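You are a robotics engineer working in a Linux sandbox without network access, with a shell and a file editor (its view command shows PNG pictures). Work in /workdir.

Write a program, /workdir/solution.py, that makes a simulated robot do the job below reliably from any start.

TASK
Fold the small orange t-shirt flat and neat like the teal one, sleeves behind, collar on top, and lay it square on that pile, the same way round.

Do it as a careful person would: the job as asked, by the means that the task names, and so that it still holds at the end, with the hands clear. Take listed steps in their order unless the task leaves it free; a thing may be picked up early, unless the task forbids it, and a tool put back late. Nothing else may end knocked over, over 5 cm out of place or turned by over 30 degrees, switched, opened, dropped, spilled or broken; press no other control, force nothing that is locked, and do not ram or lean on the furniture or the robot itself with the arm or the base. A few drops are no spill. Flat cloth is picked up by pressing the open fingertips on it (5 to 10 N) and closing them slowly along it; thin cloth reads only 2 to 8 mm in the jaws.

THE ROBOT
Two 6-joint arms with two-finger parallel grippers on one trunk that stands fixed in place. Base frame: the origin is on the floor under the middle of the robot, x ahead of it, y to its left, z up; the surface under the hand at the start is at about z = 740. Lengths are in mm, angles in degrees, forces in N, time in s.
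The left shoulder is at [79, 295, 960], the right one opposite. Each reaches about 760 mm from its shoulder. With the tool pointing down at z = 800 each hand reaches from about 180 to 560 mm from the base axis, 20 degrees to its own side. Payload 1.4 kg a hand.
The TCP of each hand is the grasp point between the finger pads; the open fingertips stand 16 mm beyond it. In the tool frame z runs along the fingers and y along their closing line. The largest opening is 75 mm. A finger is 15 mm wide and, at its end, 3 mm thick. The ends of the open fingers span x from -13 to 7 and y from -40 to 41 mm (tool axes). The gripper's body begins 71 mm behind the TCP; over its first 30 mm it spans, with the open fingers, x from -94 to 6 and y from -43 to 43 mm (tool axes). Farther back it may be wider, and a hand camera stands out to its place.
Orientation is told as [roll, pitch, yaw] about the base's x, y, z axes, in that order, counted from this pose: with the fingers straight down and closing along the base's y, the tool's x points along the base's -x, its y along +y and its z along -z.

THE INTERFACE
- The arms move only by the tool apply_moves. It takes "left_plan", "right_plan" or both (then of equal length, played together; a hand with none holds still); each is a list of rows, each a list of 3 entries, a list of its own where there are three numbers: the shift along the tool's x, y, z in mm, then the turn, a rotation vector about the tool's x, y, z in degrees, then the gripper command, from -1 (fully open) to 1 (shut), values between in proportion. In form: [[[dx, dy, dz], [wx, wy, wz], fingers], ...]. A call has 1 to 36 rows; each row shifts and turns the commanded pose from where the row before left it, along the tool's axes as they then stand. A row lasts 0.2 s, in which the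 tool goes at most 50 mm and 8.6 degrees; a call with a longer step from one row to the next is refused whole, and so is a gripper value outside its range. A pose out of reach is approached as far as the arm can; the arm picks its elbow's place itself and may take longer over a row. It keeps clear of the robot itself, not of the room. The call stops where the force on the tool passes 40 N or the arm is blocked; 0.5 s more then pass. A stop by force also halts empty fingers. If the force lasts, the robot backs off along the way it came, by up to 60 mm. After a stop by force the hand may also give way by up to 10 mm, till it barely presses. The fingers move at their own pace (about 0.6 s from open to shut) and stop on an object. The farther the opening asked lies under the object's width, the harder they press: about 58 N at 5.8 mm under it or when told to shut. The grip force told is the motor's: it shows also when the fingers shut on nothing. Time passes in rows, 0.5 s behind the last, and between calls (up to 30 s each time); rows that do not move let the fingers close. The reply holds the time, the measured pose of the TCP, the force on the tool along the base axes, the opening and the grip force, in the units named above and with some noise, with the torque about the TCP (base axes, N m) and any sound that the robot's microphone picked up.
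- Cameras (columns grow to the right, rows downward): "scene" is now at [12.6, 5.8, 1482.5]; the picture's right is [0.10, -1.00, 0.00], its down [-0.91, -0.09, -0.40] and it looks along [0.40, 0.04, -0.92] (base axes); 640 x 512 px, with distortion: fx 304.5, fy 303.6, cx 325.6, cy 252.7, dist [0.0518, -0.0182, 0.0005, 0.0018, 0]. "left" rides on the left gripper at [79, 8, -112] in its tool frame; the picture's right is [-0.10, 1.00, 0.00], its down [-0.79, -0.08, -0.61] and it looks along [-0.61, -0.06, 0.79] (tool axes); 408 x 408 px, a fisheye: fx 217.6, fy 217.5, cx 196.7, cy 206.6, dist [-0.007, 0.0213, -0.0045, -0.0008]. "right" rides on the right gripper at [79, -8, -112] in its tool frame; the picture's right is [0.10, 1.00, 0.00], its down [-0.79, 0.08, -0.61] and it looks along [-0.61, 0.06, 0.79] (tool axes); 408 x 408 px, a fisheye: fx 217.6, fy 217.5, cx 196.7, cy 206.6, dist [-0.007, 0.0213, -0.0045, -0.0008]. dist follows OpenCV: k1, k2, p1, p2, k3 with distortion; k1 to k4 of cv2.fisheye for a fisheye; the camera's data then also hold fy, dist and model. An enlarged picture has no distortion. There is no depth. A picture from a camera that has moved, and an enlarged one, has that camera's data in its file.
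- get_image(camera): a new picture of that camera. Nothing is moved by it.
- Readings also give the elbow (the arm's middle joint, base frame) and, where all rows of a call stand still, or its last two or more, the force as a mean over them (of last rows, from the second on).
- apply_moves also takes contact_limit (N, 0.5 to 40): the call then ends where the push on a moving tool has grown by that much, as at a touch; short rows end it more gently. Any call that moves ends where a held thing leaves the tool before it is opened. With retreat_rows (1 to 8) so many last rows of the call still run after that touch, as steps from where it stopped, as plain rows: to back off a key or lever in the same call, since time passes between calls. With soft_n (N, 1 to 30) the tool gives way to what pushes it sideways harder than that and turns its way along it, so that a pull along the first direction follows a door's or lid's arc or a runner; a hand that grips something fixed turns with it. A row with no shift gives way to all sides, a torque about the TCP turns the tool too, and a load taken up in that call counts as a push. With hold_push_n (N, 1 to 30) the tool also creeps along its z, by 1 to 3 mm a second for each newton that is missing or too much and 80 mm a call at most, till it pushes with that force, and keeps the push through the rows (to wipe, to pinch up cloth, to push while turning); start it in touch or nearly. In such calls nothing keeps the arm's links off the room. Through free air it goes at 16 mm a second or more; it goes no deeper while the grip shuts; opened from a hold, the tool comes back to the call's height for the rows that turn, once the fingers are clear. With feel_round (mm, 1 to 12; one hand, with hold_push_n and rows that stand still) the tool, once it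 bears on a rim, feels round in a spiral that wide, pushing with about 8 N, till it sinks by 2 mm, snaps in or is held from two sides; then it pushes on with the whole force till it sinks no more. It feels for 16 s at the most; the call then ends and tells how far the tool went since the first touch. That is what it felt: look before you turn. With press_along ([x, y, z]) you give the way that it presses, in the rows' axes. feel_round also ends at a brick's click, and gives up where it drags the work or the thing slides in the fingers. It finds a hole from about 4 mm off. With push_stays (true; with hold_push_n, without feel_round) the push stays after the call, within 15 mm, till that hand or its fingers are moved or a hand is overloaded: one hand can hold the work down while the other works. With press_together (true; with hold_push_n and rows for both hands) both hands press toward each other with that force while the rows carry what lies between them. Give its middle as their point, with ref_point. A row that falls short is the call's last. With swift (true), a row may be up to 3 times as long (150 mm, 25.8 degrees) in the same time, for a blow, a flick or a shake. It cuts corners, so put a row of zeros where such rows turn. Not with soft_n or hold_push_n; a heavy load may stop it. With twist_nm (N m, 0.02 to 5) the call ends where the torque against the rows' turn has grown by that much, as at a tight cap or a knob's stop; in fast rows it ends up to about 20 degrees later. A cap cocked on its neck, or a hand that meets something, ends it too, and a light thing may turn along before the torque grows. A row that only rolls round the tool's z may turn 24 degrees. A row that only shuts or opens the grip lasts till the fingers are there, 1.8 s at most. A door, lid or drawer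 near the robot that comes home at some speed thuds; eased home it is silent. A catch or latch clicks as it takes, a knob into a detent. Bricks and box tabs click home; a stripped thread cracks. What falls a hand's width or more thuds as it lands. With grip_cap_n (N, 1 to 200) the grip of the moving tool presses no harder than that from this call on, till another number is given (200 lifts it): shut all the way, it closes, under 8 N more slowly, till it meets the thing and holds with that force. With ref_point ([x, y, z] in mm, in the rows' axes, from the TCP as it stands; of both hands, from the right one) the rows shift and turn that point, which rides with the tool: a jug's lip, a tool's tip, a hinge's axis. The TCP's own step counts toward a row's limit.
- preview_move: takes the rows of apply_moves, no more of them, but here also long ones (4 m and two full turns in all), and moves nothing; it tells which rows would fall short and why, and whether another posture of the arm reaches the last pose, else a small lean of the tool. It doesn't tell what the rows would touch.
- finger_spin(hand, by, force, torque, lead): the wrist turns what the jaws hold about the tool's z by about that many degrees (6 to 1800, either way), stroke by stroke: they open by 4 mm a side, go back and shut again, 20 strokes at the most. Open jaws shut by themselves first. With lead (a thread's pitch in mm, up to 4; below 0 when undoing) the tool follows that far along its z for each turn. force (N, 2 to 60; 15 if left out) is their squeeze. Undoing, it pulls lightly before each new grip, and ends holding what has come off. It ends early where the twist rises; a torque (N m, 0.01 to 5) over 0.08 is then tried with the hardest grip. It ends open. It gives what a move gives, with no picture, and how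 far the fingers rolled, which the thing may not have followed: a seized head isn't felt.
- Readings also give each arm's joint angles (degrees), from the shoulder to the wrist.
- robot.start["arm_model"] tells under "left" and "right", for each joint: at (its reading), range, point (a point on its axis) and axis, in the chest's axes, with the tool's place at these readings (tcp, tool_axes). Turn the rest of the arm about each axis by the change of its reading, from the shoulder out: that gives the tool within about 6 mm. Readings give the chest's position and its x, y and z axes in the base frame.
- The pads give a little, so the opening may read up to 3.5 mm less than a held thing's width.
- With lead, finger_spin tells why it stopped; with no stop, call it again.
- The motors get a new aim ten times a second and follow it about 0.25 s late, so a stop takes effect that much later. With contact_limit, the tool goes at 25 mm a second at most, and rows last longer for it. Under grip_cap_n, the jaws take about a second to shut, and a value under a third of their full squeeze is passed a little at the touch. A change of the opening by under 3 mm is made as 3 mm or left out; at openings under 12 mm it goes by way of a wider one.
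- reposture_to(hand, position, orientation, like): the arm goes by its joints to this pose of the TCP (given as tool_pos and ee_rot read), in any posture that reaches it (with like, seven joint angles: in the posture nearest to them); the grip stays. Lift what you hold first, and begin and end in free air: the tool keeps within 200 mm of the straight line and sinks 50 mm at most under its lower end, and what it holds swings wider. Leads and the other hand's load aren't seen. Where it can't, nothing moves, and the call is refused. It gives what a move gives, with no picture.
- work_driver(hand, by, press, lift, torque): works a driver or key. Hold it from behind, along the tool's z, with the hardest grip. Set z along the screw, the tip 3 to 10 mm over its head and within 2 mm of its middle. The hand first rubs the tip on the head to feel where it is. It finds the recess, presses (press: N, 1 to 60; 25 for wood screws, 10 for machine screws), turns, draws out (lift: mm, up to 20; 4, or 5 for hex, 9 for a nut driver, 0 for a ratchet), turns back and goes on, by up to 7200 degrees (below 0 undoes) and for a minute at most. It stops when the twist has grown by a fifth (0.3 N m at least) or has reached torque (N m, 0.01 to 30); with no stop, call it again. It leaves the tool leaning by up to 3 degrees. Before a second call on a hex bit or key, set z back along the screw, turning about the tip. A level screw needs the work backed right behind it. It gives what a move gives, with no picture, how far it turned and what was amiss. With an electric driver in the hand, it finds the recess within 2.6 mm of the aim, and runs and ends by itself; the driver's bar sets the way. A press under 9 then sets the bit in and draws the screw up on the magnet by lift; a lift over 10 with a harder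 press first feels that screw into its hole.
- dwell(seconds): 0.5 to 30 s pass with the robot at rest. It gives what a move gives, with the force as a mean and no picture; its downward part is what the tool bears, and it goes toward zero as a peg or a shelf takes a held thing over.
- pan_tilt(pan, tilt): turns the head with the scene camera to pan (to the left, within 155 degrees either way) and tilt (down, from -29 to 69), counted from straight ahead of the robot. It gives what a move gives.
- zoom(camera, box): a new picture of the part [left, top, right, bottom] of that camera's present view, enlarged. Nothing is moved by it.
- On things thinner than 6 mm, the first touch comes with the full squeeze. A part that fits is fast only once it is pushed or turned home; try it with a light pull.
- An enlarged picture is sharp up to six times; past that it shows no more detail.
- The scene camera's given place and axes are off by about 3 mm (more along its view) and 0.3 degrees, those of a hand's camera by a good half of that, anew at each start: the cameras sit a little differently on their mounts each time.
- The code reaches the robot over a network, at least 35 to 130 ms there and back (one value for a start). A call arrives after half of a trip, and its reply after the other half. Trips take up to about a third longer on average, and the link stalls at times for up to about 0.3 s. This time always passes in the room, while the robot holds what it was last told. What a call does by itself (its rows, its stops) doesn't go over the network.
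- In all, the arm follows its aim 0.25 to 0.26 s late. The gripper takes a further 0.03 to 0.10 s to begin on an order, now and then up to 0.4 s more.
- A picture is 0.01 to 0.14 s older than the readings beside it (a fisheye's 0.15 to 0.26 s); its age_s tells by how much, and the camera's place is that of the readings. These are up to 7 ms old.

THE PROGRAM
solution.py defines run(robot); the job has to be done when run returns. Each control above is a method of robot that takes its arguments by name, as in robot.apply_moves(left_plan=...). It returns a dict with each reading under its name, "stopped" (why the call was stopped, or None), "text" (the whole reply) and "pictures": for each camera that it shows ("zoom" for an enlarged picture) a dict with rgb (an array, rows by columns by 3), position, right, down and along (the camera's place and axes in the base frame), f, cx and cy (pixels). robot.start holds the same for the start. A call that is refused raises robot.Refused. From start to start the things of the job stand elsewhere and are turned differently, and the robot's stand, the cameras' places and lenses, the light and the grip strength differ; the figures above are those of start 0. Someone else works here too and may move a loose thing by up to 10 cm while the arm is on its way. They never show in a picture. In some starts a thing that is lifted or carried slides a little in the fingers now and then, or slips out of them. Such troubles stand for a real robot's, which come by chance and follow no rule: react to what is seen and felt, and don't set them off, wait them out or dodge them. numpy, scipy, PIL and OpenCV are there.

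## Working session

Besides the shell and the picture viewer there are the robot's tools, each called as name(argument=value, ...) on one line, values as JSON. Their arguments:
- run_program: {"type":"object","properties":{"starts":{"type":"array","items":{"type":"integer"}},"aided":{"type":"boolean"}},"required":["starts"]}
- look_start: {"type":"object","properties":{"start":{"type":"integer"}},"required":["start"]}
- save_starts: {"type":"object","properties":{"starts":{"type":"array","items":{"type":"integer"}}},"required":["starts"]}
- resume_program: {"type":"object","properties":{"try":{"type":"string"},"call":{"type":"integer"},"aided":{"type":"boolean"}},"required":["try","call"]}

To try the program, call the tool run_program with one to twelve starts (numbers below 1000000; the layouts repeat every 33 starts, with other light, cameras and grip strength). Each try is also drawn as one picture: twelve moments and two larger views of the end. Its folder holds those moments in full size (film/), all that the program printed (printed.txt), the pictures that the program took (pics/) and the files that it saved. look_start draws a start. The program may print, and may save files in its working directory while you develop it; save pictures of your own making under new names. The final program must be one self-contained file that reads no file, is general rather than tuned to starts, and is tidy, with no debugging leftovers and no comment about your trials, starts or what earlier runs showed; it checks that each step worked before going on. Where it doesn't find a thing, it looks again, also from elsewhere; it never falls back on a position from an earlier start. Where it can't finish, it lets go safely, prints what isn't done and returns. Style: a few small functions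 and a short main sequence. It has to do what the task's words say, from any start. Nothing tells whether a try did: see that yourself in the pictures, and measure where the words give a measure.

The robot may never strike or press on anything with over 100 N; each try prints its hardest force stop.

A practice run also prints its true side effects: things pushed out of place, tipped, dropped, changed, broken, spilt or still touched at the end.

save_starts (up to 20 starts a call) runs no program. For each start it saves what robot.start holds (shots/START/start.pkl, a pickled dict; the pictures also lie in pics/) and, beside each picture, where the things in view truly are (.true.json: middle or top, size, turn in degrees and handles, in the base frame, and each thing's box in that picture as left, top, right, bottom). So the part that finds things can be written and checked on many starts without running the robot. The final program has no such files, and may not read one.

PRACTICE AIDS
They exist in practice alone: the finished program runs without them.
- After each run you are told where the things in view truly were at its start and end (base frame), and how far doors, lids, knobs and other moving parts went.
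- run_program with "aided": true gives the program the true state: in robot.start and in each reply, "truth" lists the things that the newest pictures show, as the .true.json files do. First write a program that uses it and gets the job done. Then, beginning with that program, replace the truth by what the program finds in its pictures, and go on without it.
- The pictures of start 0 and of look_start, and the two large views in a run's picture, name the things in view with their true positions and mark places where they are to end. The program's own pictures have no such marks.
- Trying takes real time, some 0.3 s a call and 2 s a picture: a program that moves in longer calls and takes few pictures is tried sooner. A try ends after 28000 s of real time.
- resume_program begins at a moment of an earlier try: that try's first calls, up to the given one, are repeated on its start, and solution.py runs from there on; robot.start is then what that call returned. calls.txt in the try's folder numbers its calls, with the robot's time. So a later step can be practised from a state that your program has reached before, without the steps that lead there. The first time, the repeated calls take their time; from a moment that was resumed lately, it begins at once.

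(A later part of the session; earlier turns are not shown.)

View /workdir/dev/a.png

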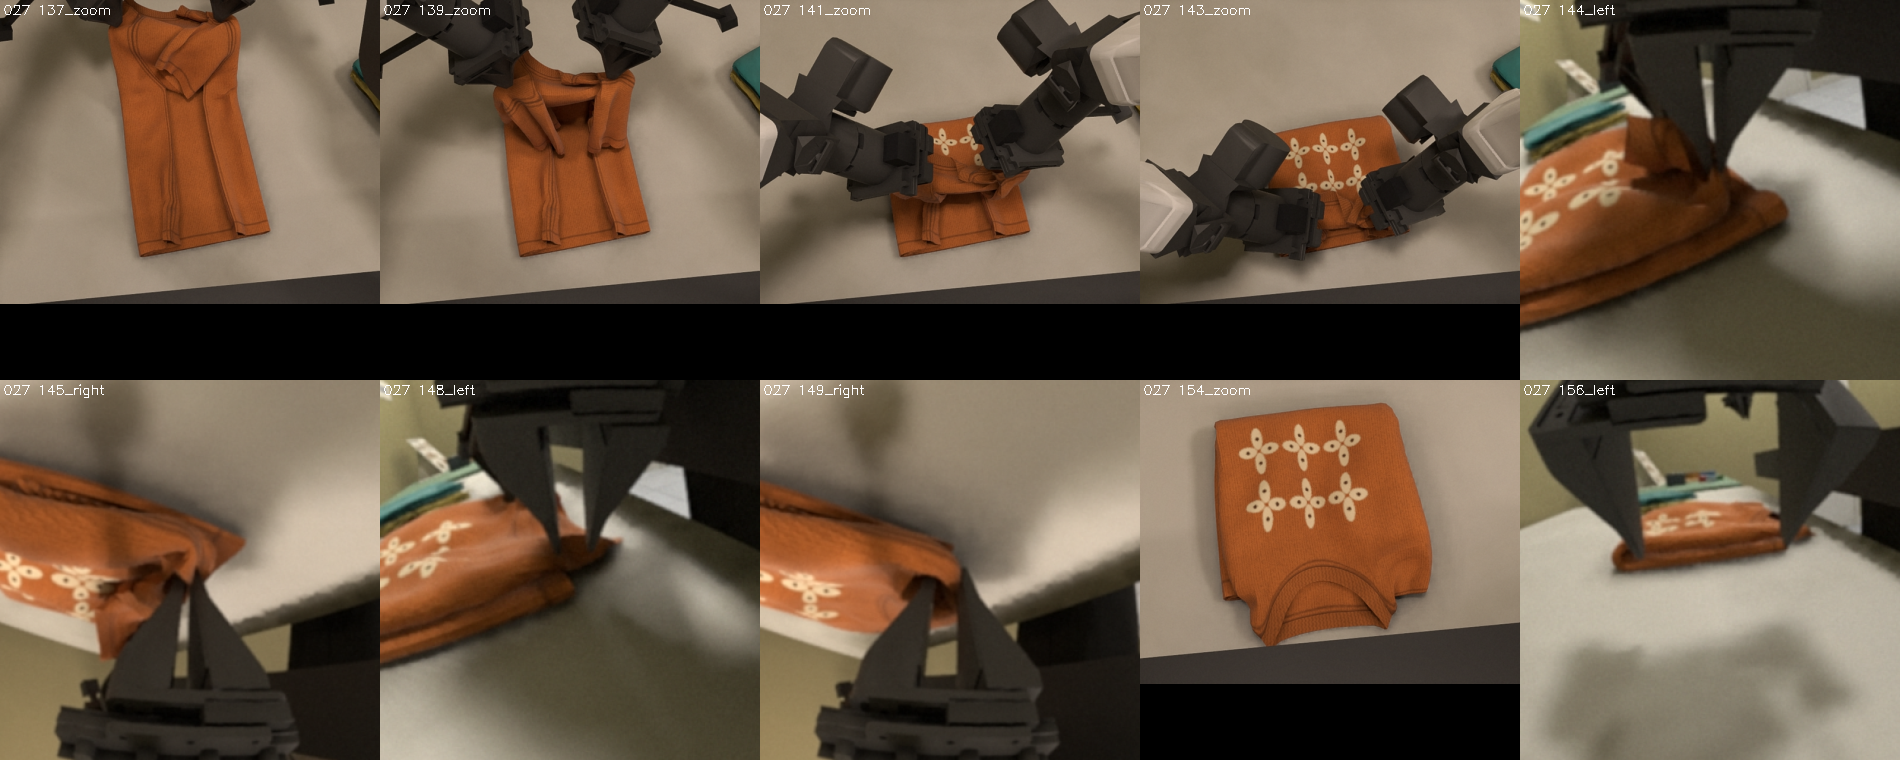

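```bash
cd /workdir; ls; ls dev runs | head -100; cat dev/core.py
```

```text
__pycache__
dev
pics
runs
shots
solution.py
start0
dev:
a.png
b.png
core.py
dbg.py
e1.py
e2.py
e3.py
e4.py
exp.py
exp_collar.py
exp_drag.py
exp_t1.py
keys.py
lib0.py
lib1.py
lib2.py
log.py
m1.py
mk.sh
mont.py
ov.py
ov0.png
ov1.png
ov2.png
sel.py
show.py
steps.py
t1.py
t2.py
t3.py
tops.py
tv.png
tv.py
util.py
var.py

runs:
002_start1
004_start0
005_start1
005_start16
005_start7
006_start0
006_start1
006_start19
006_start23
006_start4
006_start7
007_start1
007_start16
007_start18
007_start19
007_start2
007_start22
007_start23
007_start4
008_start0
008_start1
008_start15
008_start17
008_start7
008_start9
009_start0
009_start1
009_start15
009_start17
009_start18
009_start19
009_start2
009_start7
009_start9
010_start0
010_start1
010_start15
010_start17
010_start18
010_start19
010_start48
010_start51
010_start7
010_start9
011_start0
011_start1
011_start15
011_start17
011_start18
011_start19
011_start48
011_start51
011_start7
011_start9
012_start0
013_start0
014_start0
015_start0
016_start0
017_start0
018_start0
019_start0
import cv2
import numpy as np
from scipy.spatial import cKDTree
from scipy.spatial.transform import Rotation

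HANDS = ("left", "right")
SHOULDER = {"left": np.array([60.0, 300.0, 960.0]), "right": np.array([60.0, -300.0, 960.0])}
TABLE = 740.0
UP = np.array([0.0, 0.0, 1.0])
DOWN = np.diag([-1.0, 1.0, -1.0])
TIP = 16.0
PILE_HEIGHT = 42.0

# Half of the shirt's outline: (distance from the hem, distance from the middle line).
PATTERN = [(0, 166), (263, 166), (247, 204), (337, 259), (400, 165), (440, 67), (450, 54), (439, 30), (435, 0)]
LENGTH = 450.0


class Trouble(Exception):
    """A step did not work and cannot be mended."""


# ---------------------------------------------------------------- geometry

def unit(deg):
    return np.array([np.cos(np.radians(deg)), np.sin(np.radians(deg)), 0.0])


def heading(vec):
    return np.degrees(np.arctan2(vec[1], vec[0]))


def wrap(deg):
    return (deg + 180) % 360 - 180


def turn(axis, deg):
    return Rotation.from_rotvec(np.asarray(axis, float) * np.radians(deg)).as_matrix()


def tool(yaw, pitch=0.0, roll=0.0):
    """Tool axes; pitch points the fingers along the heading yaw, roll to the left of it."""
    return turn(UP, yaw) @ turn([1, 0, 0], roll) @ turn([0, 1, 0], -pitch) @ DOWN


class Frame:
    """Axes on the table: s runs toward a garment's collar, v to the left of that."""

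    def __init__(self, origin, angle):
        self.origin, self.angle = np.array([origin[0], origin[1], TABLE]), angle
        self.s, self.v = unit(angle), unit(angle + 90)

    def at(self, s, v, z=0.0):
        return self.origin + s * self.s + v * self.v + z * UP

    def local(self, points):
        d = np.asarray(points)[..., :2] - self.origin[:2]
        return np.stack([d @ self.s[:2], d @ self.v[:2]], -1)


def joints(hand, tip, axes):
    """Stretch (mm) of the arm and its joint angles for a fingertip pose."""
    x, z = axes[:, 0], axes[:, 2]
    wrist = tip - 182.4 * z - 43.7 * x - SHOULDER[hand]
    out, side = unit(heading(wrist)), unit(heading(wrist) + 90)
    pitch = np.arctan2(z @ out, -z[2])
    r, h = wrist @ out - 20 - 74 * np.sin(pitch), wrist[2] + 74 * np.cos(pitch)
    bend = np.arccos(np.clip((r * r + h * h - 264.0 ** 2 - 252.3 ** 2) / (2 * 264.0 * 252.3), -1, 1))
    upper = np.arctan2(r, h) - np.arctan2(252.3 * np.sin(bend), 264.0 + 252.3 * np.cos(bend))
    elbow = bend + np.radians(13.8)
    rest = -out * np.cos(pitch) - UP * np.sin(pitch)
    spin = np.arctan2(np.cross(x, rest) @ z, rest @ x)
    return np.hypot(r, h), np.degrees([upper, elbow, np.pi - pitch - upper - elbow, np.arcsin(z @ side), spin])


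def margin(hand, tip, axes):
    """How far a pose lies inside the arm's limits; negative when it is out of reach."""
    stretch, q = joints(hand, tip, axes)
    return min((510 - stretch) / 2, *(np.array([118, 172, 88, 88, 118]) - np.abs(q)))


def lean(hand, tip, axes, about=None):
    """The axes, leaned outward (about a given line, if any) as little as is needed to reach the point."""
    side = unit(heading(tip - SHOULDER[hand]) - 90)
    about = side if about is None else about * np.sign(about @ side)
    return max((turn(about, a) @ axes for a in range(0, 71, 2)), key=lambda o: min(margin(hand, tip, o), 4))


# ---------------------------------------------------------------- seeing

def project(pic, points):
    d = np.asarray(points, float) - pic["position"]
    depth = np.maximum(d @ pic["along"], 1.0)
    x, y = d @ pic["right"] / depth, d @ pic["down"] / depth
    k = pic.get("dist")
    if pic.get("model") == "fisheye":
        r = np.hypot(x, y) + 1e-9
        t = np.arctan(r)
        scale = t * (1 + k[0] * t ** 2 + k[1] * t ** 4 + k[2] * t ** 6 + k[3] * t ** 8) / r
        x, y = x * scale, y * scale
    elif k is not None:
        r2 = np.minimum(x * x + y * y, 3.0)
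        scale = 1 + k[0] * r2 + k[1] * r2 ** 2 + k[4] * r2 ** 3
        x, y = (x * scale + 2 * k[2] * x * y + k[3] * (r2 + 2 * x * x),
                y * scale + k[2] * (r2 + 2 * y * y) + 2 * k[3] * x * y)
    return np.stack([pic["f"] * x + pic["cx"], pic.get("fy", pic["f"]) * y + pic["cy"]], -1)


def top_view(pic, centre, half, height, step=1.0):
    """The picture as seen from above on a level plane; rows run along x, columns along y."""
    offsets = np.arange(-half, half + step / 2, step)
    x, y = np.meshgrid(centre[0] + offsets, centre[1] + offsets, indexing="ij")
    uv = project(pic, np.dstack([x, y, np.full_like(x, TABLE + height)])).astype(np.float32)
    rgb = cv2.GaussianBlur(pic["rgb"].astype(np.float32), (0, 0), 0.7)
    pale = rgb.min(2)
    white = rgb[pale >= np.percentile(pale, 90)].mean(0)
    return cv2.remap(rgb * (200 / white), uv[..., 0], uv[..., 1], cv2.INTER_LINEAR)


def colour_mask(rgb, colour):
    r, g, b = np.moveaxis(rgb, -1, 0)
    if colour == "orange":
        return ((r - g) > 0.15 * (r + g) + 2) & ((r - b) > 0.25 * (r + b))
    return ((g - r) > 0.2 * (r + g) + 2) & (b > 0.7 * g)


def outline(pic, colour, centre, half, height, step=1.0):
    """Outline (base x, y) of the largest patch of that colour, or None."""
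    mask = colour_mask(top_view(pic, centre, half, height, step), colour).astype(np.uint8)
    mask = cv2.morphologyEx(mask, cv2.MORPH_OPEN, np.ones((3, 3), np.uint8))
    mask = cv2.morphologyEx(mask, cv2.MORPH_CLOSE, np.ones((5, 5), np.uint8))
    found = max(cv2.findContours(mask, cv2.RETR_EXTERNAL, cv2.CHAIN_APPROX_NONE)[0], key=cv2.contourArea, default=None)
    if found is None or cv2.contourArea(found) * step ** 2 < 3000:
        return None
    return found[:, 0, ::-1] * step - half + np.asarray(centre[:2], float)


def pattern(v_low=-300.0, v_high=300.0, s_low=0.0):
    """Points along the outline that the shirt has when it is folded at these lines."""
    half = np.array([(0, 0)] + PATTERN, float)
    corners = np.vstack([half, half[-2::-1] * [1, -1]])
    mask = np.zeros((480, 600), np.uint8)
    cv2.fillPoly(mask, [np.int32(corners[:, ::-1] + [300, 10])], 1)
    mask[:, :int(300 + v_low)] = mask[:, int(301 + v_high):] = mask[:int(10 + s_low)] = 0
    return cv2.findContours(mask, cv2.RETR_EXTERNAL, cv2.CHAIN_APPROX_NONE)[0][0][:, 0, ::-1] - [10.0, 300.0]


def fit(model, points, angles):
    """The frame that lays the model outline best on the points, and the mean gap left."""
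    tree, points, results = cKDTree(model), points[::3], []
    for angle in angles:
        frame = Frame(points.mean(0) - turn(UP, angle)[:2, :2] @ model.mean(0), angle)
        for _ in range(40):
            gap, nearest = tree.query(frame.local(points))
            weight = 1 / (1 + (gap / 8) ** 2)
            a, b = (p - np.average(p, 0, weight) for p in (model[nearest], points))
            angle = np.degrees(np.arctan2(weight @ (a[:, 0] * b[:, 1] - a[:, 1] * b[:, 0]), weight @ (a * b).sum(1)))
            frame = Frame(np.average(points - model[nearest] @ turn(UP, angle)[:2, :2].T, 0, weight), angle)
        results.append((frame, gap.mean()))
    return min(results, key=lambda r: r[1])


def edge(local, axis, sign, low, high):
    """Offset and slope of the outline's outermost side along that axis, between low and high on the other."""
    other = local[:, 1 - axis]
    spots = [x for x in np.arange(low, high + 1, 6.0) if np.any(np.abs(other - x) < 3)]
    if len(spots) < 4:
        raise Trouble("an edge of the cloth is not where it should be")
    reach = [sign * np.max(sign * local[np.abs(other - x) < 3, axis]) for x in spots]
    return np.poly1d(np.polyfit(spots, reach, 1))


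# ---------------------------------------------------------------- moving

class Arms:
    """Moves the fingertips through absolute poses and keeps track of what was commanded."""

    PARK = {"left": (np.array([270.0, 440.0, 980.0]), tool(25)), "right": (np.array([130.0, -600.0, 980.0]), tool(-70))}

    def __init__(self, robot):
        self.robot, self.reply = robot, robot.start
        self.aim = {h: self.pose(h) for h in HANDS}
        self.opening = {h: self.width(h) if self.width(h) > 30 or self.reply[h + "_gripper_force"] < 5 else 0.0 for h in HANDS}
        self.scene = None

    def pose(self, hand):
        axes = Rotation.from_euler("xyz", self.reply[hand + "_ee_rot"], degrees=True).as_matrix() @ DOWN
        return np.array(self.reply[hand + "_tool_pos"]) + TIP * axes[:, 2], axes

    def width(self, hand):
        return self.reply[hand + "_grip_width"]

    def rows(self, hand, count, tip, axes, opening=None):
        start, now = self.aim[hand]
        spin = Rotation.from_matrix(now.T @ axes).as_rotvec() / count
        self.opening[hand] = self.opening[hand] if opening is None else opening
        grip, rows = float(np.clip(1 - self.opening[hand] / 37.5, -1, 1)), []
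        for _ in range(count):
            then = now @ Rotation.from_rotvec(spin).as_matrix()
            shift = (tip - start) / count - TIP * (then[:, 2] - now[:, 2])
            rows.append([(now.T @ shift).tolist(), np.degrees(spin).tolist(), grip])
            now = then
        self.aim[hand] = (np.array(tip, float), axes)
        return rows

    def move(self, paths, step=45.0, **options):
        """paths: for each hand a list of (fingertip, axes[, opening]). False if the move was stopped."""
        plans = {h: [] for h in paths}
        for goals in zip(*paths.values()):
            count = 1
            for hand, (tip, axes, *_) in zip(paths, goals):
                swing = np.degrees(Rotation.from_matrix(self.aim[hand][1].T @ axes).magnitude())
                count = max(count, int(np.ceil(max(np.linalg.norm(tip - self.aim[hand][0]) / step, swing / 8.4))))
            for hand, goal in zip(paths, goals):
                plans[hand] += self.rows(hand, count, *goal)
        for i in range(0, max(map(len, plans.values())), 36):
            self.reply = self.robot.apply_moves(**{h + "_plan": p[i:i + 36] for h, p in plans.items()}, **options)
            if self.reply["stopped"] or "out of reach" in self.reply["text"]:
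                self.aim.update({h: self.pose(h) for h in paths})
                return False
        return True

    def shift(self, shifts, step=45.0, **options):
        return self.move({h: [(self.aim[h][0] + d, self.aim[h][1])] for h, d in shifts.items()}, step, **options)

    def grip(self, hands, opening):
        """Opens or shuts the jaws and waits for them."""
        self.move({h: [(*self.aim[h], opening)] * (1 if opening else 2) for h in hands}, grip_cap_n=CFG["cap"])

    def press(self, hands, firm=1.0):
        """Lowers the fingertips onto the work till the soft joints have given way by a set amount."""
        self.shift({h: UP * (TABLE - 2 - self.aim[h][0][2]) for h in hands}, step=12)
        for _ in range(2):
            give = {h: firm * (6 + np.linalg.norm((self.aim[h][0] - SHOULDER[h])[:2]) / 40) for h in hands}
            more = {h: give[h] - (self.pose(h)[0][2] - self.aim[h][0][2]) for h in hands}
            if max(more.values()) < 3:
                break
            self.shift({h: -UP * max(more[h], 0) for h in hands}, step=12)

    def rise(self, hands, height=100.0):
        goals = {h: np.append(self.aim[h][0][:2], TABLE + height) for h in hands}
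        self.move({h: [(p, lean(h, p, self.aim[h][1]))] for h, p in goals.items()}, step=30)

    def swing(self, goals, opening=None):
        """Takes the hands through free air to the poses, each on a curve round its own shoulder."""
        paths = {}
        for hand, (tip, axes) in goals.items():
            (a, start), base = self.aim[hand], SHOULDER[hand]
            polar = np.array([[np.linalg.norm((p - base)[:2]), heading(p - base), p[2] - base[2]] for p in (a, tip)])
            spin = Rotation.from_matrix((turn(UP, -polar[0, 1]) @ start).T @ turn(UP, -polar[1, 1]) @ axes).as_rotvec()
            paths[hand] = []
            for t in (0.25, 0.5, 0.75, 1.0):
                r, bearing, z = polar[0] + t * (polar[1] - polar[0])
                p = base + r * unit(bearing) + z * UP
                o = turn(UP, bearing - polar[0, 1]) @ start @ Rotation.from_rotvec(t * spin).as_matrix()
                paths[hand].append((p, lean(hand, p, o), opening))
        return self.move(paths)

    def approach(self, poses, opening, height):
        """Brings the fingertips from above to that height over the poses."""
        self.swing({h: (p + 100 * UP, axes) for h, (p, axes) in poses.items()}, opening)
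        self.move({h: [(p + height * UP, lean(h, p + height * UP, axes, axes[:, 1]))] for h, (p, axes) in poses.items()})

    def park(self, hands=HANDS):
        self.swing({h: self.PARK[h] for h in hands})
        self.aim.update({h: self.pose(h) for h in hands if np.linalg.norm(self.pose(h)[0] - self.aim[h][0]) > 15})

    def picture(self, camera):
        return self.robot.get_image(camera=camera)["pictures"][camera]

    def close_up(self, centre, half):
        self.scene = self.scene or self.picture("scene")
        uv = project(self.scene, [[centre[0] + i, centre[1] + j, TABLE] for i in (-half, half) for j in (-half, half)])
        box = np.clip([uv.min(0), uv.max(0)], 0, np.array(self.scene["rgb"].shape[1::-1]) - 1)
        return self.robot.zoom(camera="scene", box=[int(x) for x in box.ravel()])["pictures"]["zoom"]


def find(arms, colour, height):
    """Outline of the garment of that colour: a look at the whole table, then a close one."""
    for pan in (None, 20, -35, -5):
        if pan is not None:
            arms.robot.pan_tilt(pan=pan, tilt=62)
        arms.scene = arms.picture("scene")
        rough = outline(arms.scene, colour, (500, -100), 750, height, step=4.0)
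        if rough is not None:
            centre, half = (rough.max(0) + rough.min(0)) / 2, np.ceil(np.ptp(rough, axis=0).max() / 2 + 30)
            fine = outline(arms.close_up(centre, half), colour, centre, half, height)
            if fine is not None:
                return fine
    raise Trouble(f"the {colour} shirt is not in view")


def hand_offset(arms, hand, points, spot):
    """How far the hand, standing on the cloth, is from the spot, judged by the outline in its own picture."""
    half, reach = 45, 35
    tip = arms.pose(hand)[0]
    view = top_view(arms.picture(hand), tip, half, tip[2] - TABLE)
    cloth, level = colour_mask(view, "orange"), view.mean(2)
    bare = ~cloth & (level > 75)
    seen = cloth.astype(np.float32) - bare
    expected = -np.ones((2 * (half + reach) + 1,) * 2, np.float32)
    cv2.fillPoly(expected, [np.int32(np.round(points - spot[:2] + half + reach))[:, ::-1]], 1)
    score = cv2.matchTemplate(expected, seen, cv2.TM_CCORR) / max(np.abs(seen).sum(), 1)
    offsets = reach - np.indices(score.shape)
    best = np.unravel_index(np.argmax(score - 2e-5 * (offsets ** 2).sum(0)), score.shape)
    if score[best] < 0.8 or min(cloth.mean(), bare.mean()) < 0.04:
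        return None
    return np.append(offsets[:, best[0], best[1]], 0.0)
```

```bash
cd /workdir; cat dev/steps.py; echo -------; cat dev/dbg.py; echo ------; cat dev/exp.py; echo -----; cat dev/mk.sh; cat dev/var.py
```

```text
# ---------------------------------------------------------------- handling the cloth

def slide(arms, frame, goal, spots, spread=0.0, y_min=-np.inf):
    """Presses both closed hands on the cloth and slides it from one frame to the other."""
    swing = wrap(goal.angle - frame.angle)
    middle = np.mean(list(spots.values()), 0)
    start, end = frame.at(*middle), goal.at(*middle)
    shares = np.linspace(0, 1, int(max(abs(swing) / 7, np.linalg.norm(end - start) / 25, 2)) + 2)
    corners = np.array([frame.at(s, k * v) - start for s, v in PATTERN for k in (1, -1)])
    centres = [start + t * (end - start) for t in shares]
    for t, centre in zip(shares[1:], centres[1:]):
        centre[1] = max(centre[1], y_min - (corners @ turn(UP, swing * t)[1]).min())
    paths = {}
    for hand, spot in spots.items():
        arm = frame.at(*spot) - start
        tips = [c + turn(UP, swing * t) @ arm * (1 + spread * min(4 * t, 1) / np.linalg.norm(arm)) for c, t in zip(centres, shares)]
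        yaw = heading(tips[len(tips) // 2] - SHOULDER[hand]) - swing / 2
        paths[hand] = [(p, lean(hand, p, tool(yaw + swing * t))) for p, t in zip(tips, shares)]
    arms.approach({h: p[0] for h, p in paths.items()}, 0, 25)
    arms.press(HANDS, firm=0.7)
    arms.move({h: [(np.append(p[:2], arms.aim[h][0][2]), axes) for p, axes in path[1:]] for h, path in paths.items()})
    lag = {h: (arms.aim[h][0] - arms.pose(h)[0]) * [1, 1, 0] for h in HANDS}
    arms.shift(lag, step=20)
    arms.shift({h: 20 * UP - lag[h] for h in HANDS}, step=20)
    arms.rise(HANDS)
    arms.park()


def pinch(arms, poses, points, opening, height):
    """Pinches up the cloth at the poses; gives each hand's aiming offset, or None if it holds nothing."""
    arms.approach(poses, opening, height + 14)
    aims = {h: 2 * p - arms.pose(h)[0] for h, (p, _) in poses.items()}
    hands = list(poses)
    for last in (False, False, True):
        arms.move({h: [(np.append(aims[h][:2], TABLE + height + 14), arms.aim[h][1])] for h in hands})
        arms.press(hands)
        misses = {h: hand_offset(arms, h, points, poses[h][0]) for h in hands}
        DBG("pressed %s" % {h: m if m is None else m[:2].tolist() for h, m in misses.items()})
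        hands = [h for h, m in misses.items() if m is not None and np.linalg.norm(m) > 3.5]
        if last or not hands:
            break
        aims.update({h: arms.aim[h][0] + misses[h] for h in hands})
        arms.shift({h: UP * (TABLE + height + 14 - arms.aim[h][0][2]) for h in hands})
    offsets = {h: (arms.pose(h)[0] - p) * [1, 1, 0] for h, (p, _) in poses.items()}
    arms.grip(poses, 0)
    arms.shift({h: UP * (TABLE + 18 - arms.aim[h][0][2]) for h in poses})
    DBG("lifted")
    if min(arms.width(h) for h in poses) < 1.0:
        arms.grip(poses, opening)
        return None
    return offsets


def arc(start, end, rise, count=12):
    """Points on a flattened half circle from start to end."""
    return [start + (end - start) * (1 - np.cos(t)) / 2 + UP * (rise * np.sin(t) + 8 * (t < 2))
            for t in np.linspace(0, np.pi, count + 1)[1:]]


def fold_side(arms, frame, points, side, line):
    """Folds one side with its sleeve over at the line (v as a function of s), a hand at each end."""
    opening = CFG["opening"]
    inset = CFG["inset"] + opening / 2
    local = frame.local(points)
    seam = side * edge(local, 1, side, 15, 90)(14)
    hem = edge(local, 0, -1, *sorted((side * 110, side * 155)))(side * 150)
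    depth = np.max(side * local[:, 1]) - CFG["cuff"]
    span = local[side * local[:, 1] > depth, 0]
    spots = {"right": (hem + 14, seam - inset), "left": ((span.min() + span.max()) / 2, depth - opening / 2)}
    poses, paths = {}, {}
    for hand, (s, v) in spots.items():
        fold = side * line(s)
        height = CFG["z"] + (4 if side < 0 and hand == "left" else 0)
        start, end = frame.at(s, side * v), frame.at(s, side * (2 * (fold + CFG["slack"]) - v + opening / 2), height)
        tips = arc(start, end, 0.7 * (v - opening / 2 - fold))
        axes = max((tool(frame.angle + a) for a in (0, 180)), key=lambda o: min(margin(hand, p, o) for p in [start] + tips))
        poses[hand], paths[hand] = (start + 3 * axes[:, 0], axes), [(p + 3 * axes[:, 0], axes) for p in tips]
    offsets = pinch(arms, poses, points, opening, 4)
    if offsets is not None:
        arms.move({h: [(p + offsets[h], lean(h, p + offsets[h], axes, frame.s)) for p, axes in path] for h, path in paths.items()})
        arms.grip(HANDS, CFG["release"])
        ends = {h: arms.aim[h][0] - side * frame.v * d for h, d in (("left", CFG["sweep"]), ("right", CFG["sweep_r"]))}
        arms.move({h: [(p, lean(h, p, arms.aim[h][1], frame.s))] for h, p in ends.items()}, step=15)
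        DBG("swept")
    arms.rise(HANDS)
    arms.park()
    return offsets is not None


def fold_hem(arms, frame, points, line):
    """Folds the hem half over onto the collar half at s = line."""
    opening = CFG["hem_opening"]
    local = frame.local(points)
    hem = edge(local, 0, -1, -70, 70)
    poses, paths = {}, {}
    for hand, side in (("left", -1), ("right", 1)):
        v = edge(local, 1, side, 12, 70)(20) - side * (CFG["inset"] + opening / 2)
        s = hem(v) + 14
        start, end = frame.at(s, v), frame.at(2 * line - s - CFG["hook"], v, 24)
        tips = arc(start, end, 0.6 * (line - s), 20)
        axes = tool(frame.angle + (180 if hand == "left" else 0), CFG["pitch"][hand])
        poses[hand] = (start, lean(hand, start, axes, axes[:, 1]))
        paths[hand] = [(p, lean(hand, p, axes, axes[:, 1])) for p in tips]
    offsets = pinch(arms, poses, points, opening, 7)
    if offsets is not None:
        arms.move({h: [(p + offsets[h], lean(h, p + offsets[h], axes, frame.v)) for p, axes in path] for h, path in paths.items()})
        DBG("over")
        arms.grip(HANDS, 30)
        if CFG["comb"]:
            back = {h: path[-1][0] + offsets[h] - frame.s * 55 + frame.v * (15 if h == "left" else -15) for h, path in paths.items()}
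            arms.shift({h: 45 * UP for h in HANDS})
            axes = {"left": tool(frame.angle + 180, 10), "right": tool(frame.angle, 25)}
            way = lambda h, d, z: (back[h] + frame.s * d + (z - 24) * UP, lean(h, back[h] + frame.s * d + (z - 24) * UP, axes[h], frame.v), 0)
            arms.move({h: [way(h, 0, 70), way(h, 0, CFG["comb"])] for h in HANDS}, step=15)
            DBG("comb", cams=["left"])
            arms.move({h: [way(h, d, CFG["comb"]) for d in (40, 80, 115)] for h in HANDS}, step=15)
            DBG("combed", cams=["left"])
    arms.rise(HANDS)
    arms.park()
    return offsets is not None


def rectangle(points, angle):
    """Frame at the middle of the smallest rectangle round the points, its s nearest to the angle, and its size."""
    turned = cv2.minAreaRect(points.astype(np.float32))[2]
    frame = Frame((0, 0), angle + (turned - angle + 45) % 90 - 45)
    local = frame.local(points)
    return Frame(frame.at(*(local.max(0) + local.min(0)) / 2), frame.angle), np.ptp(local, axis=0)


def scoop(arms, frame, points):
    """Slides a finger of the right hand under the middle of the fold and grips the whole packet."""
    opening, local = 55, frame.local(points)
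    s = edge(local, 0, -1, -50, 50)(0)
    v = np.mean([edge(local, 1, k, s + 20, s + 100)(s + 30) for k in (1, -1)])
    axes = tool(frame.angle - 90, 0, CFG["scoop"])
    lower = lambda d, z: frame.at(s + d, v, z) + (opening / 2 + 3) * axes[:, 1] + 3 * axes[:, 0]
    hold = frame.at(s + 130, v)
    arms.approach({"left": (hold, tool(-60, 10))}, 0, 40)
    arms.approach({"right": (lower(-22, 0), axes)}, opening, 15)
    arms.move({"left": [(hold + 2 * UP, tool(-60, 10))], "right": [(lower(-22, -12), axes)]}, step=8)
    floor = arms.pose("right")[0][2] - lower(0, 0)[2]
    DBG("down %.0f" % floor)
    arms.move({"right": [(lower(-22, floor + CFG["hover"]), axes), (lower(CFG["depth"], floor + CFG["hover"] + 1), axes)]}, step=8)
    DBG("under", cams=["right"])
    arms.grip(["right"], 0)
    DBG("shut", cams=["right"])
    arms.rise(["left"])
    arms.park(["left"])


def lay(arms, pile, size):
    """Lifts the packet till it hangs and lays it on the pile, collar first."""
    tip, axes = arms.aim["right"]
    top = PILE_HEIGHT
    up, hanging = np.array([310.0, -130.0, TABLE + top + CFG["hang"]]), tool(heading(-axes[:, 0]))
    arms.move({"right": [(tip + 60 * UP, axes), (up, lean("right", up, hanging))]}, step=25)
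    DBG("hang", zoom=up, half=200)
    far = size[0] / 2 - CFG["stub"]
    first = pile.at(-size[0] / 2 - CFG["drag"], 0, top + CFG["hang"])
    first += pile.s * max(185 + 91 * abs(pile.s[1]) - first[0], 0) / pile.s[0]
    axes = tool(pile.angle - 90)
    arms.move({"right": [(p, lean("right", p, axes, pile.v)) for p in (up - [0, 60, 0], first)]}, step=25)
    DBG("above", zoom=first, half=200, cams=["right"])
    last = pile.at(far, 0, top + CFG["lay_z"]) + 3 * axes[:, 0]
    tips = [first + (last - first) * t for t in np.linspace(0, 1, 13)[1:]]
    path = [(p, lean("right", p, tool(pile.angle - 90, 0, -30 * (i + 1) / 12), pile.v)) for i, p in enumerate(tips)]
    arms.move({"right": path[:6]})
    DBG("half", zoom=pile.origin, half=200)
    arms.move({"right": path[6:]})
    DBG("laid", zoom=pile.origin, half=200, cams=["right"])
    arms.grip(["right"], 45)
    p = last + 25 * pile.s + 30 * UP
    arms.move({"right": [(p, lean("right", p, path[-1][1], pile.v))]}, step=10)
    DBG("free", cams=["right"])
    arms.rise(["right"], 160)
    arms.park()


def report(frame, points, tag):
    local = frame.local(points)
    a = (250, 400) if local[:, 0].min() > 100 else (20, 240)
    print(tag, "frame", frame.origin[:2].round(), round(frame.angle, 1), "v+", edge(local, 1, 1, *a)(a).round(), "v-", edge(local, 1, -1, *a)(a).round(), "ext", local.min(0).round(), local.max(0).round())


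def run(robot):
    arms = Arms(robot)
    SETUP(arms)
    robot.pan_tilt(pan=-5, tilt=62)
    half = CFG["half"]
    if robot.start["t"] == 0:
        arms.park()
        pile = find(arms, "teal", 36)
        points = find(arms, "orange", 3)
        frame, gap = fit(pattern(), points, range(0, 360, 30))
        y_hem = max(-175, pile[:, 1].max() + 50)
        goal = Frame((495, y_hem), 90)
        swing = wrap(goal.angle - frame.angle)
        d = CFG["radius"] * unit(90 - swing / 2 - frame.angle)[:2]
        slide(arms, frame, goal, {"left": (CFG["mid"], 0) + d, "right": (CFG["mid"], 0) - d}, CFG["spread"], pile[:, 1].max() + 30)
        points = find(arms, "orange", 3)
        frame, gap = fit(pattern(), points, [goal.angle]); print("gap", gap); report(frame, points, "turned")
        if not fold_side(arms, frame, points, 1, lambda s: half): return
        points = find(arms, "orange", 4)
        frame, gap = fit(pattern(v_high=half), points, [90]); report(frame, points, "near")
        slide(arms, frame, Frame((330, y_hem), 90), {"left": (340, CFG["sv"]), "right": (70, CFG["sv"])})
        points = find(arms, "orange", 4)
        frame, gap = fit(pattern(v_high=half), points, [90]); report(frame, points, "slid")
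        near = edge(frame.local(points), 1, 1, 20, 400)
        if not fold_side(arms, frame, points, -1, near - 2 * half): return
        points = find(arms, "orange", 7)
        frame, gap = fit(pattern(-half, half), points, [90]); report(frame, points, "strip")
        if not fold_hem(arms, frame, points, CFG["line"]): return
    else:
        arms.rise(HANDS, 200); arms.park()
    pile, size = rectangle(find(arms, "teal", 36), 0)
    print("pile", pile.origin.round(), round(pile.angle, 1), size.round())
    points = find(arms, "orange", 14)
    frame, gap = fit(pattern(-half, half, CFG["line"]), points, [90]); report(frame, points, "pack")
    scoop(arms, frame, points)
    lay(arms, pile, size)
    points = find(arms, "orange", PILE_HEIGHT + 14)
    box, size = rectangle(points, pile.angle)
    print("final", pile.local(box.origin).round(), round(box.angle - pile.angle, 1), size.round())
-------

# ---- development hooks
import time, builtins, re
_log = open("log.txt", "w")
def print(*a, **k):
    builtins.print(*a, file=_log, flush=True, **k)
_T0 = time.time()
_A = []
CFG = dict(opening=33, inset=9, cuff=16, slack=7, half=91, hem_opening=32, hook=10, line=216, cap=30, sweep=60, sweep_r=25, sv=30, z=14, release=14, radius=140, mid=245, spread=4, scoop=50, depth=15, hang=220, stub=15, drag=40, lay_z=22, hover=1, comb=0, pitch=dict(left=38, right=30))
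def SETUP(arms):
    _A.append(arms)
    import os, re
    v = VAR.get(int(re.findall(r"start(\d+)", os.getcwd())[-1]), {})
    CFG.update(v); print(v)
def DBG(tag, cams=(), zoom=None, half=280):
    A = _A[0]; r = A.reply
    s = "%s t=%.0f/%.0f" % (tag, r["t"], time.time() - _T0)
    for h in HANDS:
        p, R = A.pose(h)
        if np.linalg.norm(p - A.PARK[h][0]) < 30: continue
        s += " | %s %s e%s F%s w%s" % (h[0], np.round(p).astype(int), np.round(p - A.aim[h][0]).astype(int), np.round(r[h + "_wrist_force"]).astype(int), r[h + "_grip_width"])
    print(s)
    for h in cams: A.picture(h)
    if zoom is not None: A.close_up(zoom, half)
_move = Arms.move
def _checked(self, paths, *a, **k):
    for h, path in paths.items():
        m = [margin(h, g[0], g[1]) for g in path]
        if min(m) < 0:
            g = path[int(np.argmin(m))]
            print("  !! margin", h, np.round(g[0]), np.round(joints(h, *g[:2])[0]), np.round(joints(h, *g[:2])[1]))
    ok = _move(self, paths, *a, **k)
    if not ok: print("  stopped:", str(self.reply["stopped"])[:120], [l[:200] for l in self.reply["text"].split("\n") if "out of reach" in l])
    else:
        for h in paths:
            e = self.pose(h)[0] - self.aim[h][0]
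            if np.linalg.norm(e) > 36: print("  !! off", h, np.round(self.aim[h][0]), np.round(e), repr([l for l in self.reply["text"].split("\n") if not re.match(r"(left_|right_|t:|chest|head)", l)])[:260])
    return ok
Arms.move = _checked
------

import os
RUN = int(re.findall(r"(\d+)_start", os.getcwd())[-1])

def scoop2(arms, hand, spot, towards, depth, hold=None, tilt=50, opening=55):
    d = unit(towards)
    options = [(tool(towards - 90, 0, tilt), 1), (tool(towards + 90, 0, -tilt), -1)]
    axes, k = max(options, key=lambda o: margin(hand, spot, o[0]))
    lower = lambda a, z: spot + a * d + z * UP + k * (opening / 2 + 3) * axes[:, 1] + 3 * axes[:, 0]
    other = HANDS[hand == "left"]
    if hold is not None:
        o = tool(heading(hold - SHOULDER[other]), 10)
        arms.approach({other: (hold, o)}, 0, 40)
        arms.move({other: [(hold + 2 * UP, lean(other, hold, o))]}, step=8)
    arms.approach({hand: (lower(-22, 0), axes)}, opening, 15)
    arms.move({hand: [(lower(-22, -12), axes)]}, step=8)
    floor = arms.pose(hand)[0][2] - lower(0, 0)[2]
    DBG("down %.0f" % floor)
    lift = np.zeros(3)
    for a in (-22, -10, 2, depth / 2 + 1, depth):
        goal = lower(a, floor + 6)
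        arms.move({hand: [(goal + lift, axes)]}, step=8)
        lift += 0.6 * (goal - arms.pose(hand)[0]) * UP
        DBG("in %.0f" % a)
    DBG("under", cams=[hand])
    arms.grip([hand], 0)
    DBG("shut", cams=[hand])
    if hold is not None:
        arms.rise([other]); arms.park([other])
    return axes, k

def reachable(hand, tip, axes, about):
    for a, b in sorted(((a, b) for a in range(-60, 71, 3) for b in range(-40, 41, 5)), key=lambda t: abs(t[0]) + 2 * abs(t[1])):
        o = turn(UP, b) @ turn(about, a) @ axes
        if margin(hand, tip, o) > 4:
            return o
    return axes

def tilted(yaw, towards, angle):
    return turn(unit(towards - 90), angle) @ tool(yaw)

def slide2(arms, frame, goal, spots, shape, spread=0.0, low=(215, -np.inf)):
    swing = wrap(goal.angle - frame.angle)
    middle = np.mean(list(spots.values()), 0)
    start, end = frame.at(*middle), goal.at(*middle)
    shares = np.linspace(0, 1, int(max(abs(swing) / 7, np.linalg.norm(end - start) / 25, 2)) + 2)
    rim = np.c_[shape - start[:2], np.zeros(len(shape))]
    centres = [start + t * (end - start) for t in shares]
    for t, centre in zip(shares[1:], centres[1:]):
        centre[:2] = np.maximum(centre[:2], low - (rim @ turn(UP, swing * t).T).min(0)[:2])
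    paths = {}
    for hand, spot in spots.items():
        arm = frame.at(*spot) - start
        tips = [c + turn(UP, swing * t) @ arm * (1 + spread * min(4 * t, 1) / np.linalg.norm(arm)) for c, t in zip(centres, shares)]
        yaw = heading(tips[len(tips) // 2] - SHOULDER[hand]) - swing / 2
        paths[hand] = [(p, lean(hand, p, tool(yaw + swing * t))) for p, t in zip(tips, shares)]
    arms.approach({h: p[0] for h, p in paths.items()}, 0, 30)
    arms.press(HANDS, firm=0.7)
    DBG("pressed")
    arms.move({h: [(np.append(p[:2], arms.aim[h][0][2]), axes) for p, axes in path[1:]] for h, path in paths.items()})
    DBG("slid")
    lag = {h: (arms.aim[h][0] - arms.pose(h)[0]) * [1, 1, 0] for h in HANDS}
    arms.shift(lag, step=20)
    arms.shift({h: 30 * UP - lag[h] for h in HANDS}, step=20)
    arms.rise(HANDS)
    arms.park()

def fold_collar(arms, frame, points, line, V):
    opening = V["opening"]
    local = frame.local(points)
    poses, paths, wipes = {}, {}, {}
    for hand, side in (("left", 1), ("right", -1)):
        slant = V["slant"]
        corner = np.array([V["s"], edge(local, 1, side, 330, 410)(415) - side * V["inset"]])
        out = np.array([np.cos(np.radians(slant)), side * np.sin(np.radians(slant))])
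        middle, inner = corner - out * opening / 2, corner - out * opening
        start, end = frame.at(*middle), frame.at(2 * line - inner[0] + V["short"], inner[1] + side * V["taut"], V["z"])
        tips = [start] + arc(start, end, 0.75 * (inner[0] - line), 20)
        path = []
        for i, p in enumerate(tips):
            t = i / 20
            yaw = frame.angle - side * (90 - np.interp(t, [0, 0.5, 1], [slant, 0, -V["end"]]))
            towards = frame.angle - side * np.interp(t, [0, 0.4], [90 - slant, V["apart"]])
            axes = tilted(yaw, towards, V["lean"])
            axes = lean(hand, p, axes, axes[:, 1] if i == 0 else None)
            path.append((p + 3 * axes[:, 0], axes))
        poses[hand], paths[hand] = path[0], path[1:]
        wipes[hand] = -unit(frame.angle - side * V["wdir"])
    offsets = pinch(arms, poses, points, opening, 7)
    if offsets is not None:
        for a, b in ((0, 6), (6, 11), (11, 16), (16, 20)):
            arms.move({h: [(p + offsets[h] * max(0, 1 - (a + i) / 10), o) for i, (p, o) in enumerate(path[a:b])] for h, path in paths.items()})
            DBG("arc", zoom=frame.at(200, 0), half=240)
        DBG("over", cams=HANDS)
        arms.grip(HANDS, 14)
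        ends = {h: arms.aim[h][0] + wipes[h] * V["wipe"] for h in HANDS}
        arms.move({h: [(p, lean(h, p, arms.aim[h][1]))] for h, p in ends.items()}, step=15)
        DBG("wiped", cams=HANDS)
    arms.rise(HANDS)
    arms.park()

def run(robot):
    arms = Arms(robot)
    SETUP(arms)
    half = CFG["half"]
    points = find(arms, "orange", 7)
    frame, gap = fit(pattern(-half, half), points, [0, 90]); report(frame, points, "strip")
    if frame.angle > 45:
        slide2(arms, frame, Frame((220, 10), 0), {"left": (380, 0), "right": (50, 0)}, points, 2)
        points = find(arms, "orange", 7)
        frame, gap = fit(pattern(-half, half), points, [0]); report(frame, points, "radial")
    V = dict(opening=33, slant=50, s=418, inset=10, short=12, taut=5, z=26, apart=90, lean=34, wipe=40, end=20, wdir=35)
    fold_collar(arms, frame, points, 212, V)
    box, dims = rectangle(find(arms, "orange", 14), 0)
    arms.swing({"left": (box.at(20, 220, 50), tool(-90, 42))}, 75); arms.picture("left"); arms.park()
    print("box", box.origin.round(), box.angle, dims.round())
-----
cd /workdir; cat dev/core.py dev/steps.py dev/var.py dev/dbg.py $@ > solution.py; python3 -m py_compile solution.py; date
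VAR = {}
```

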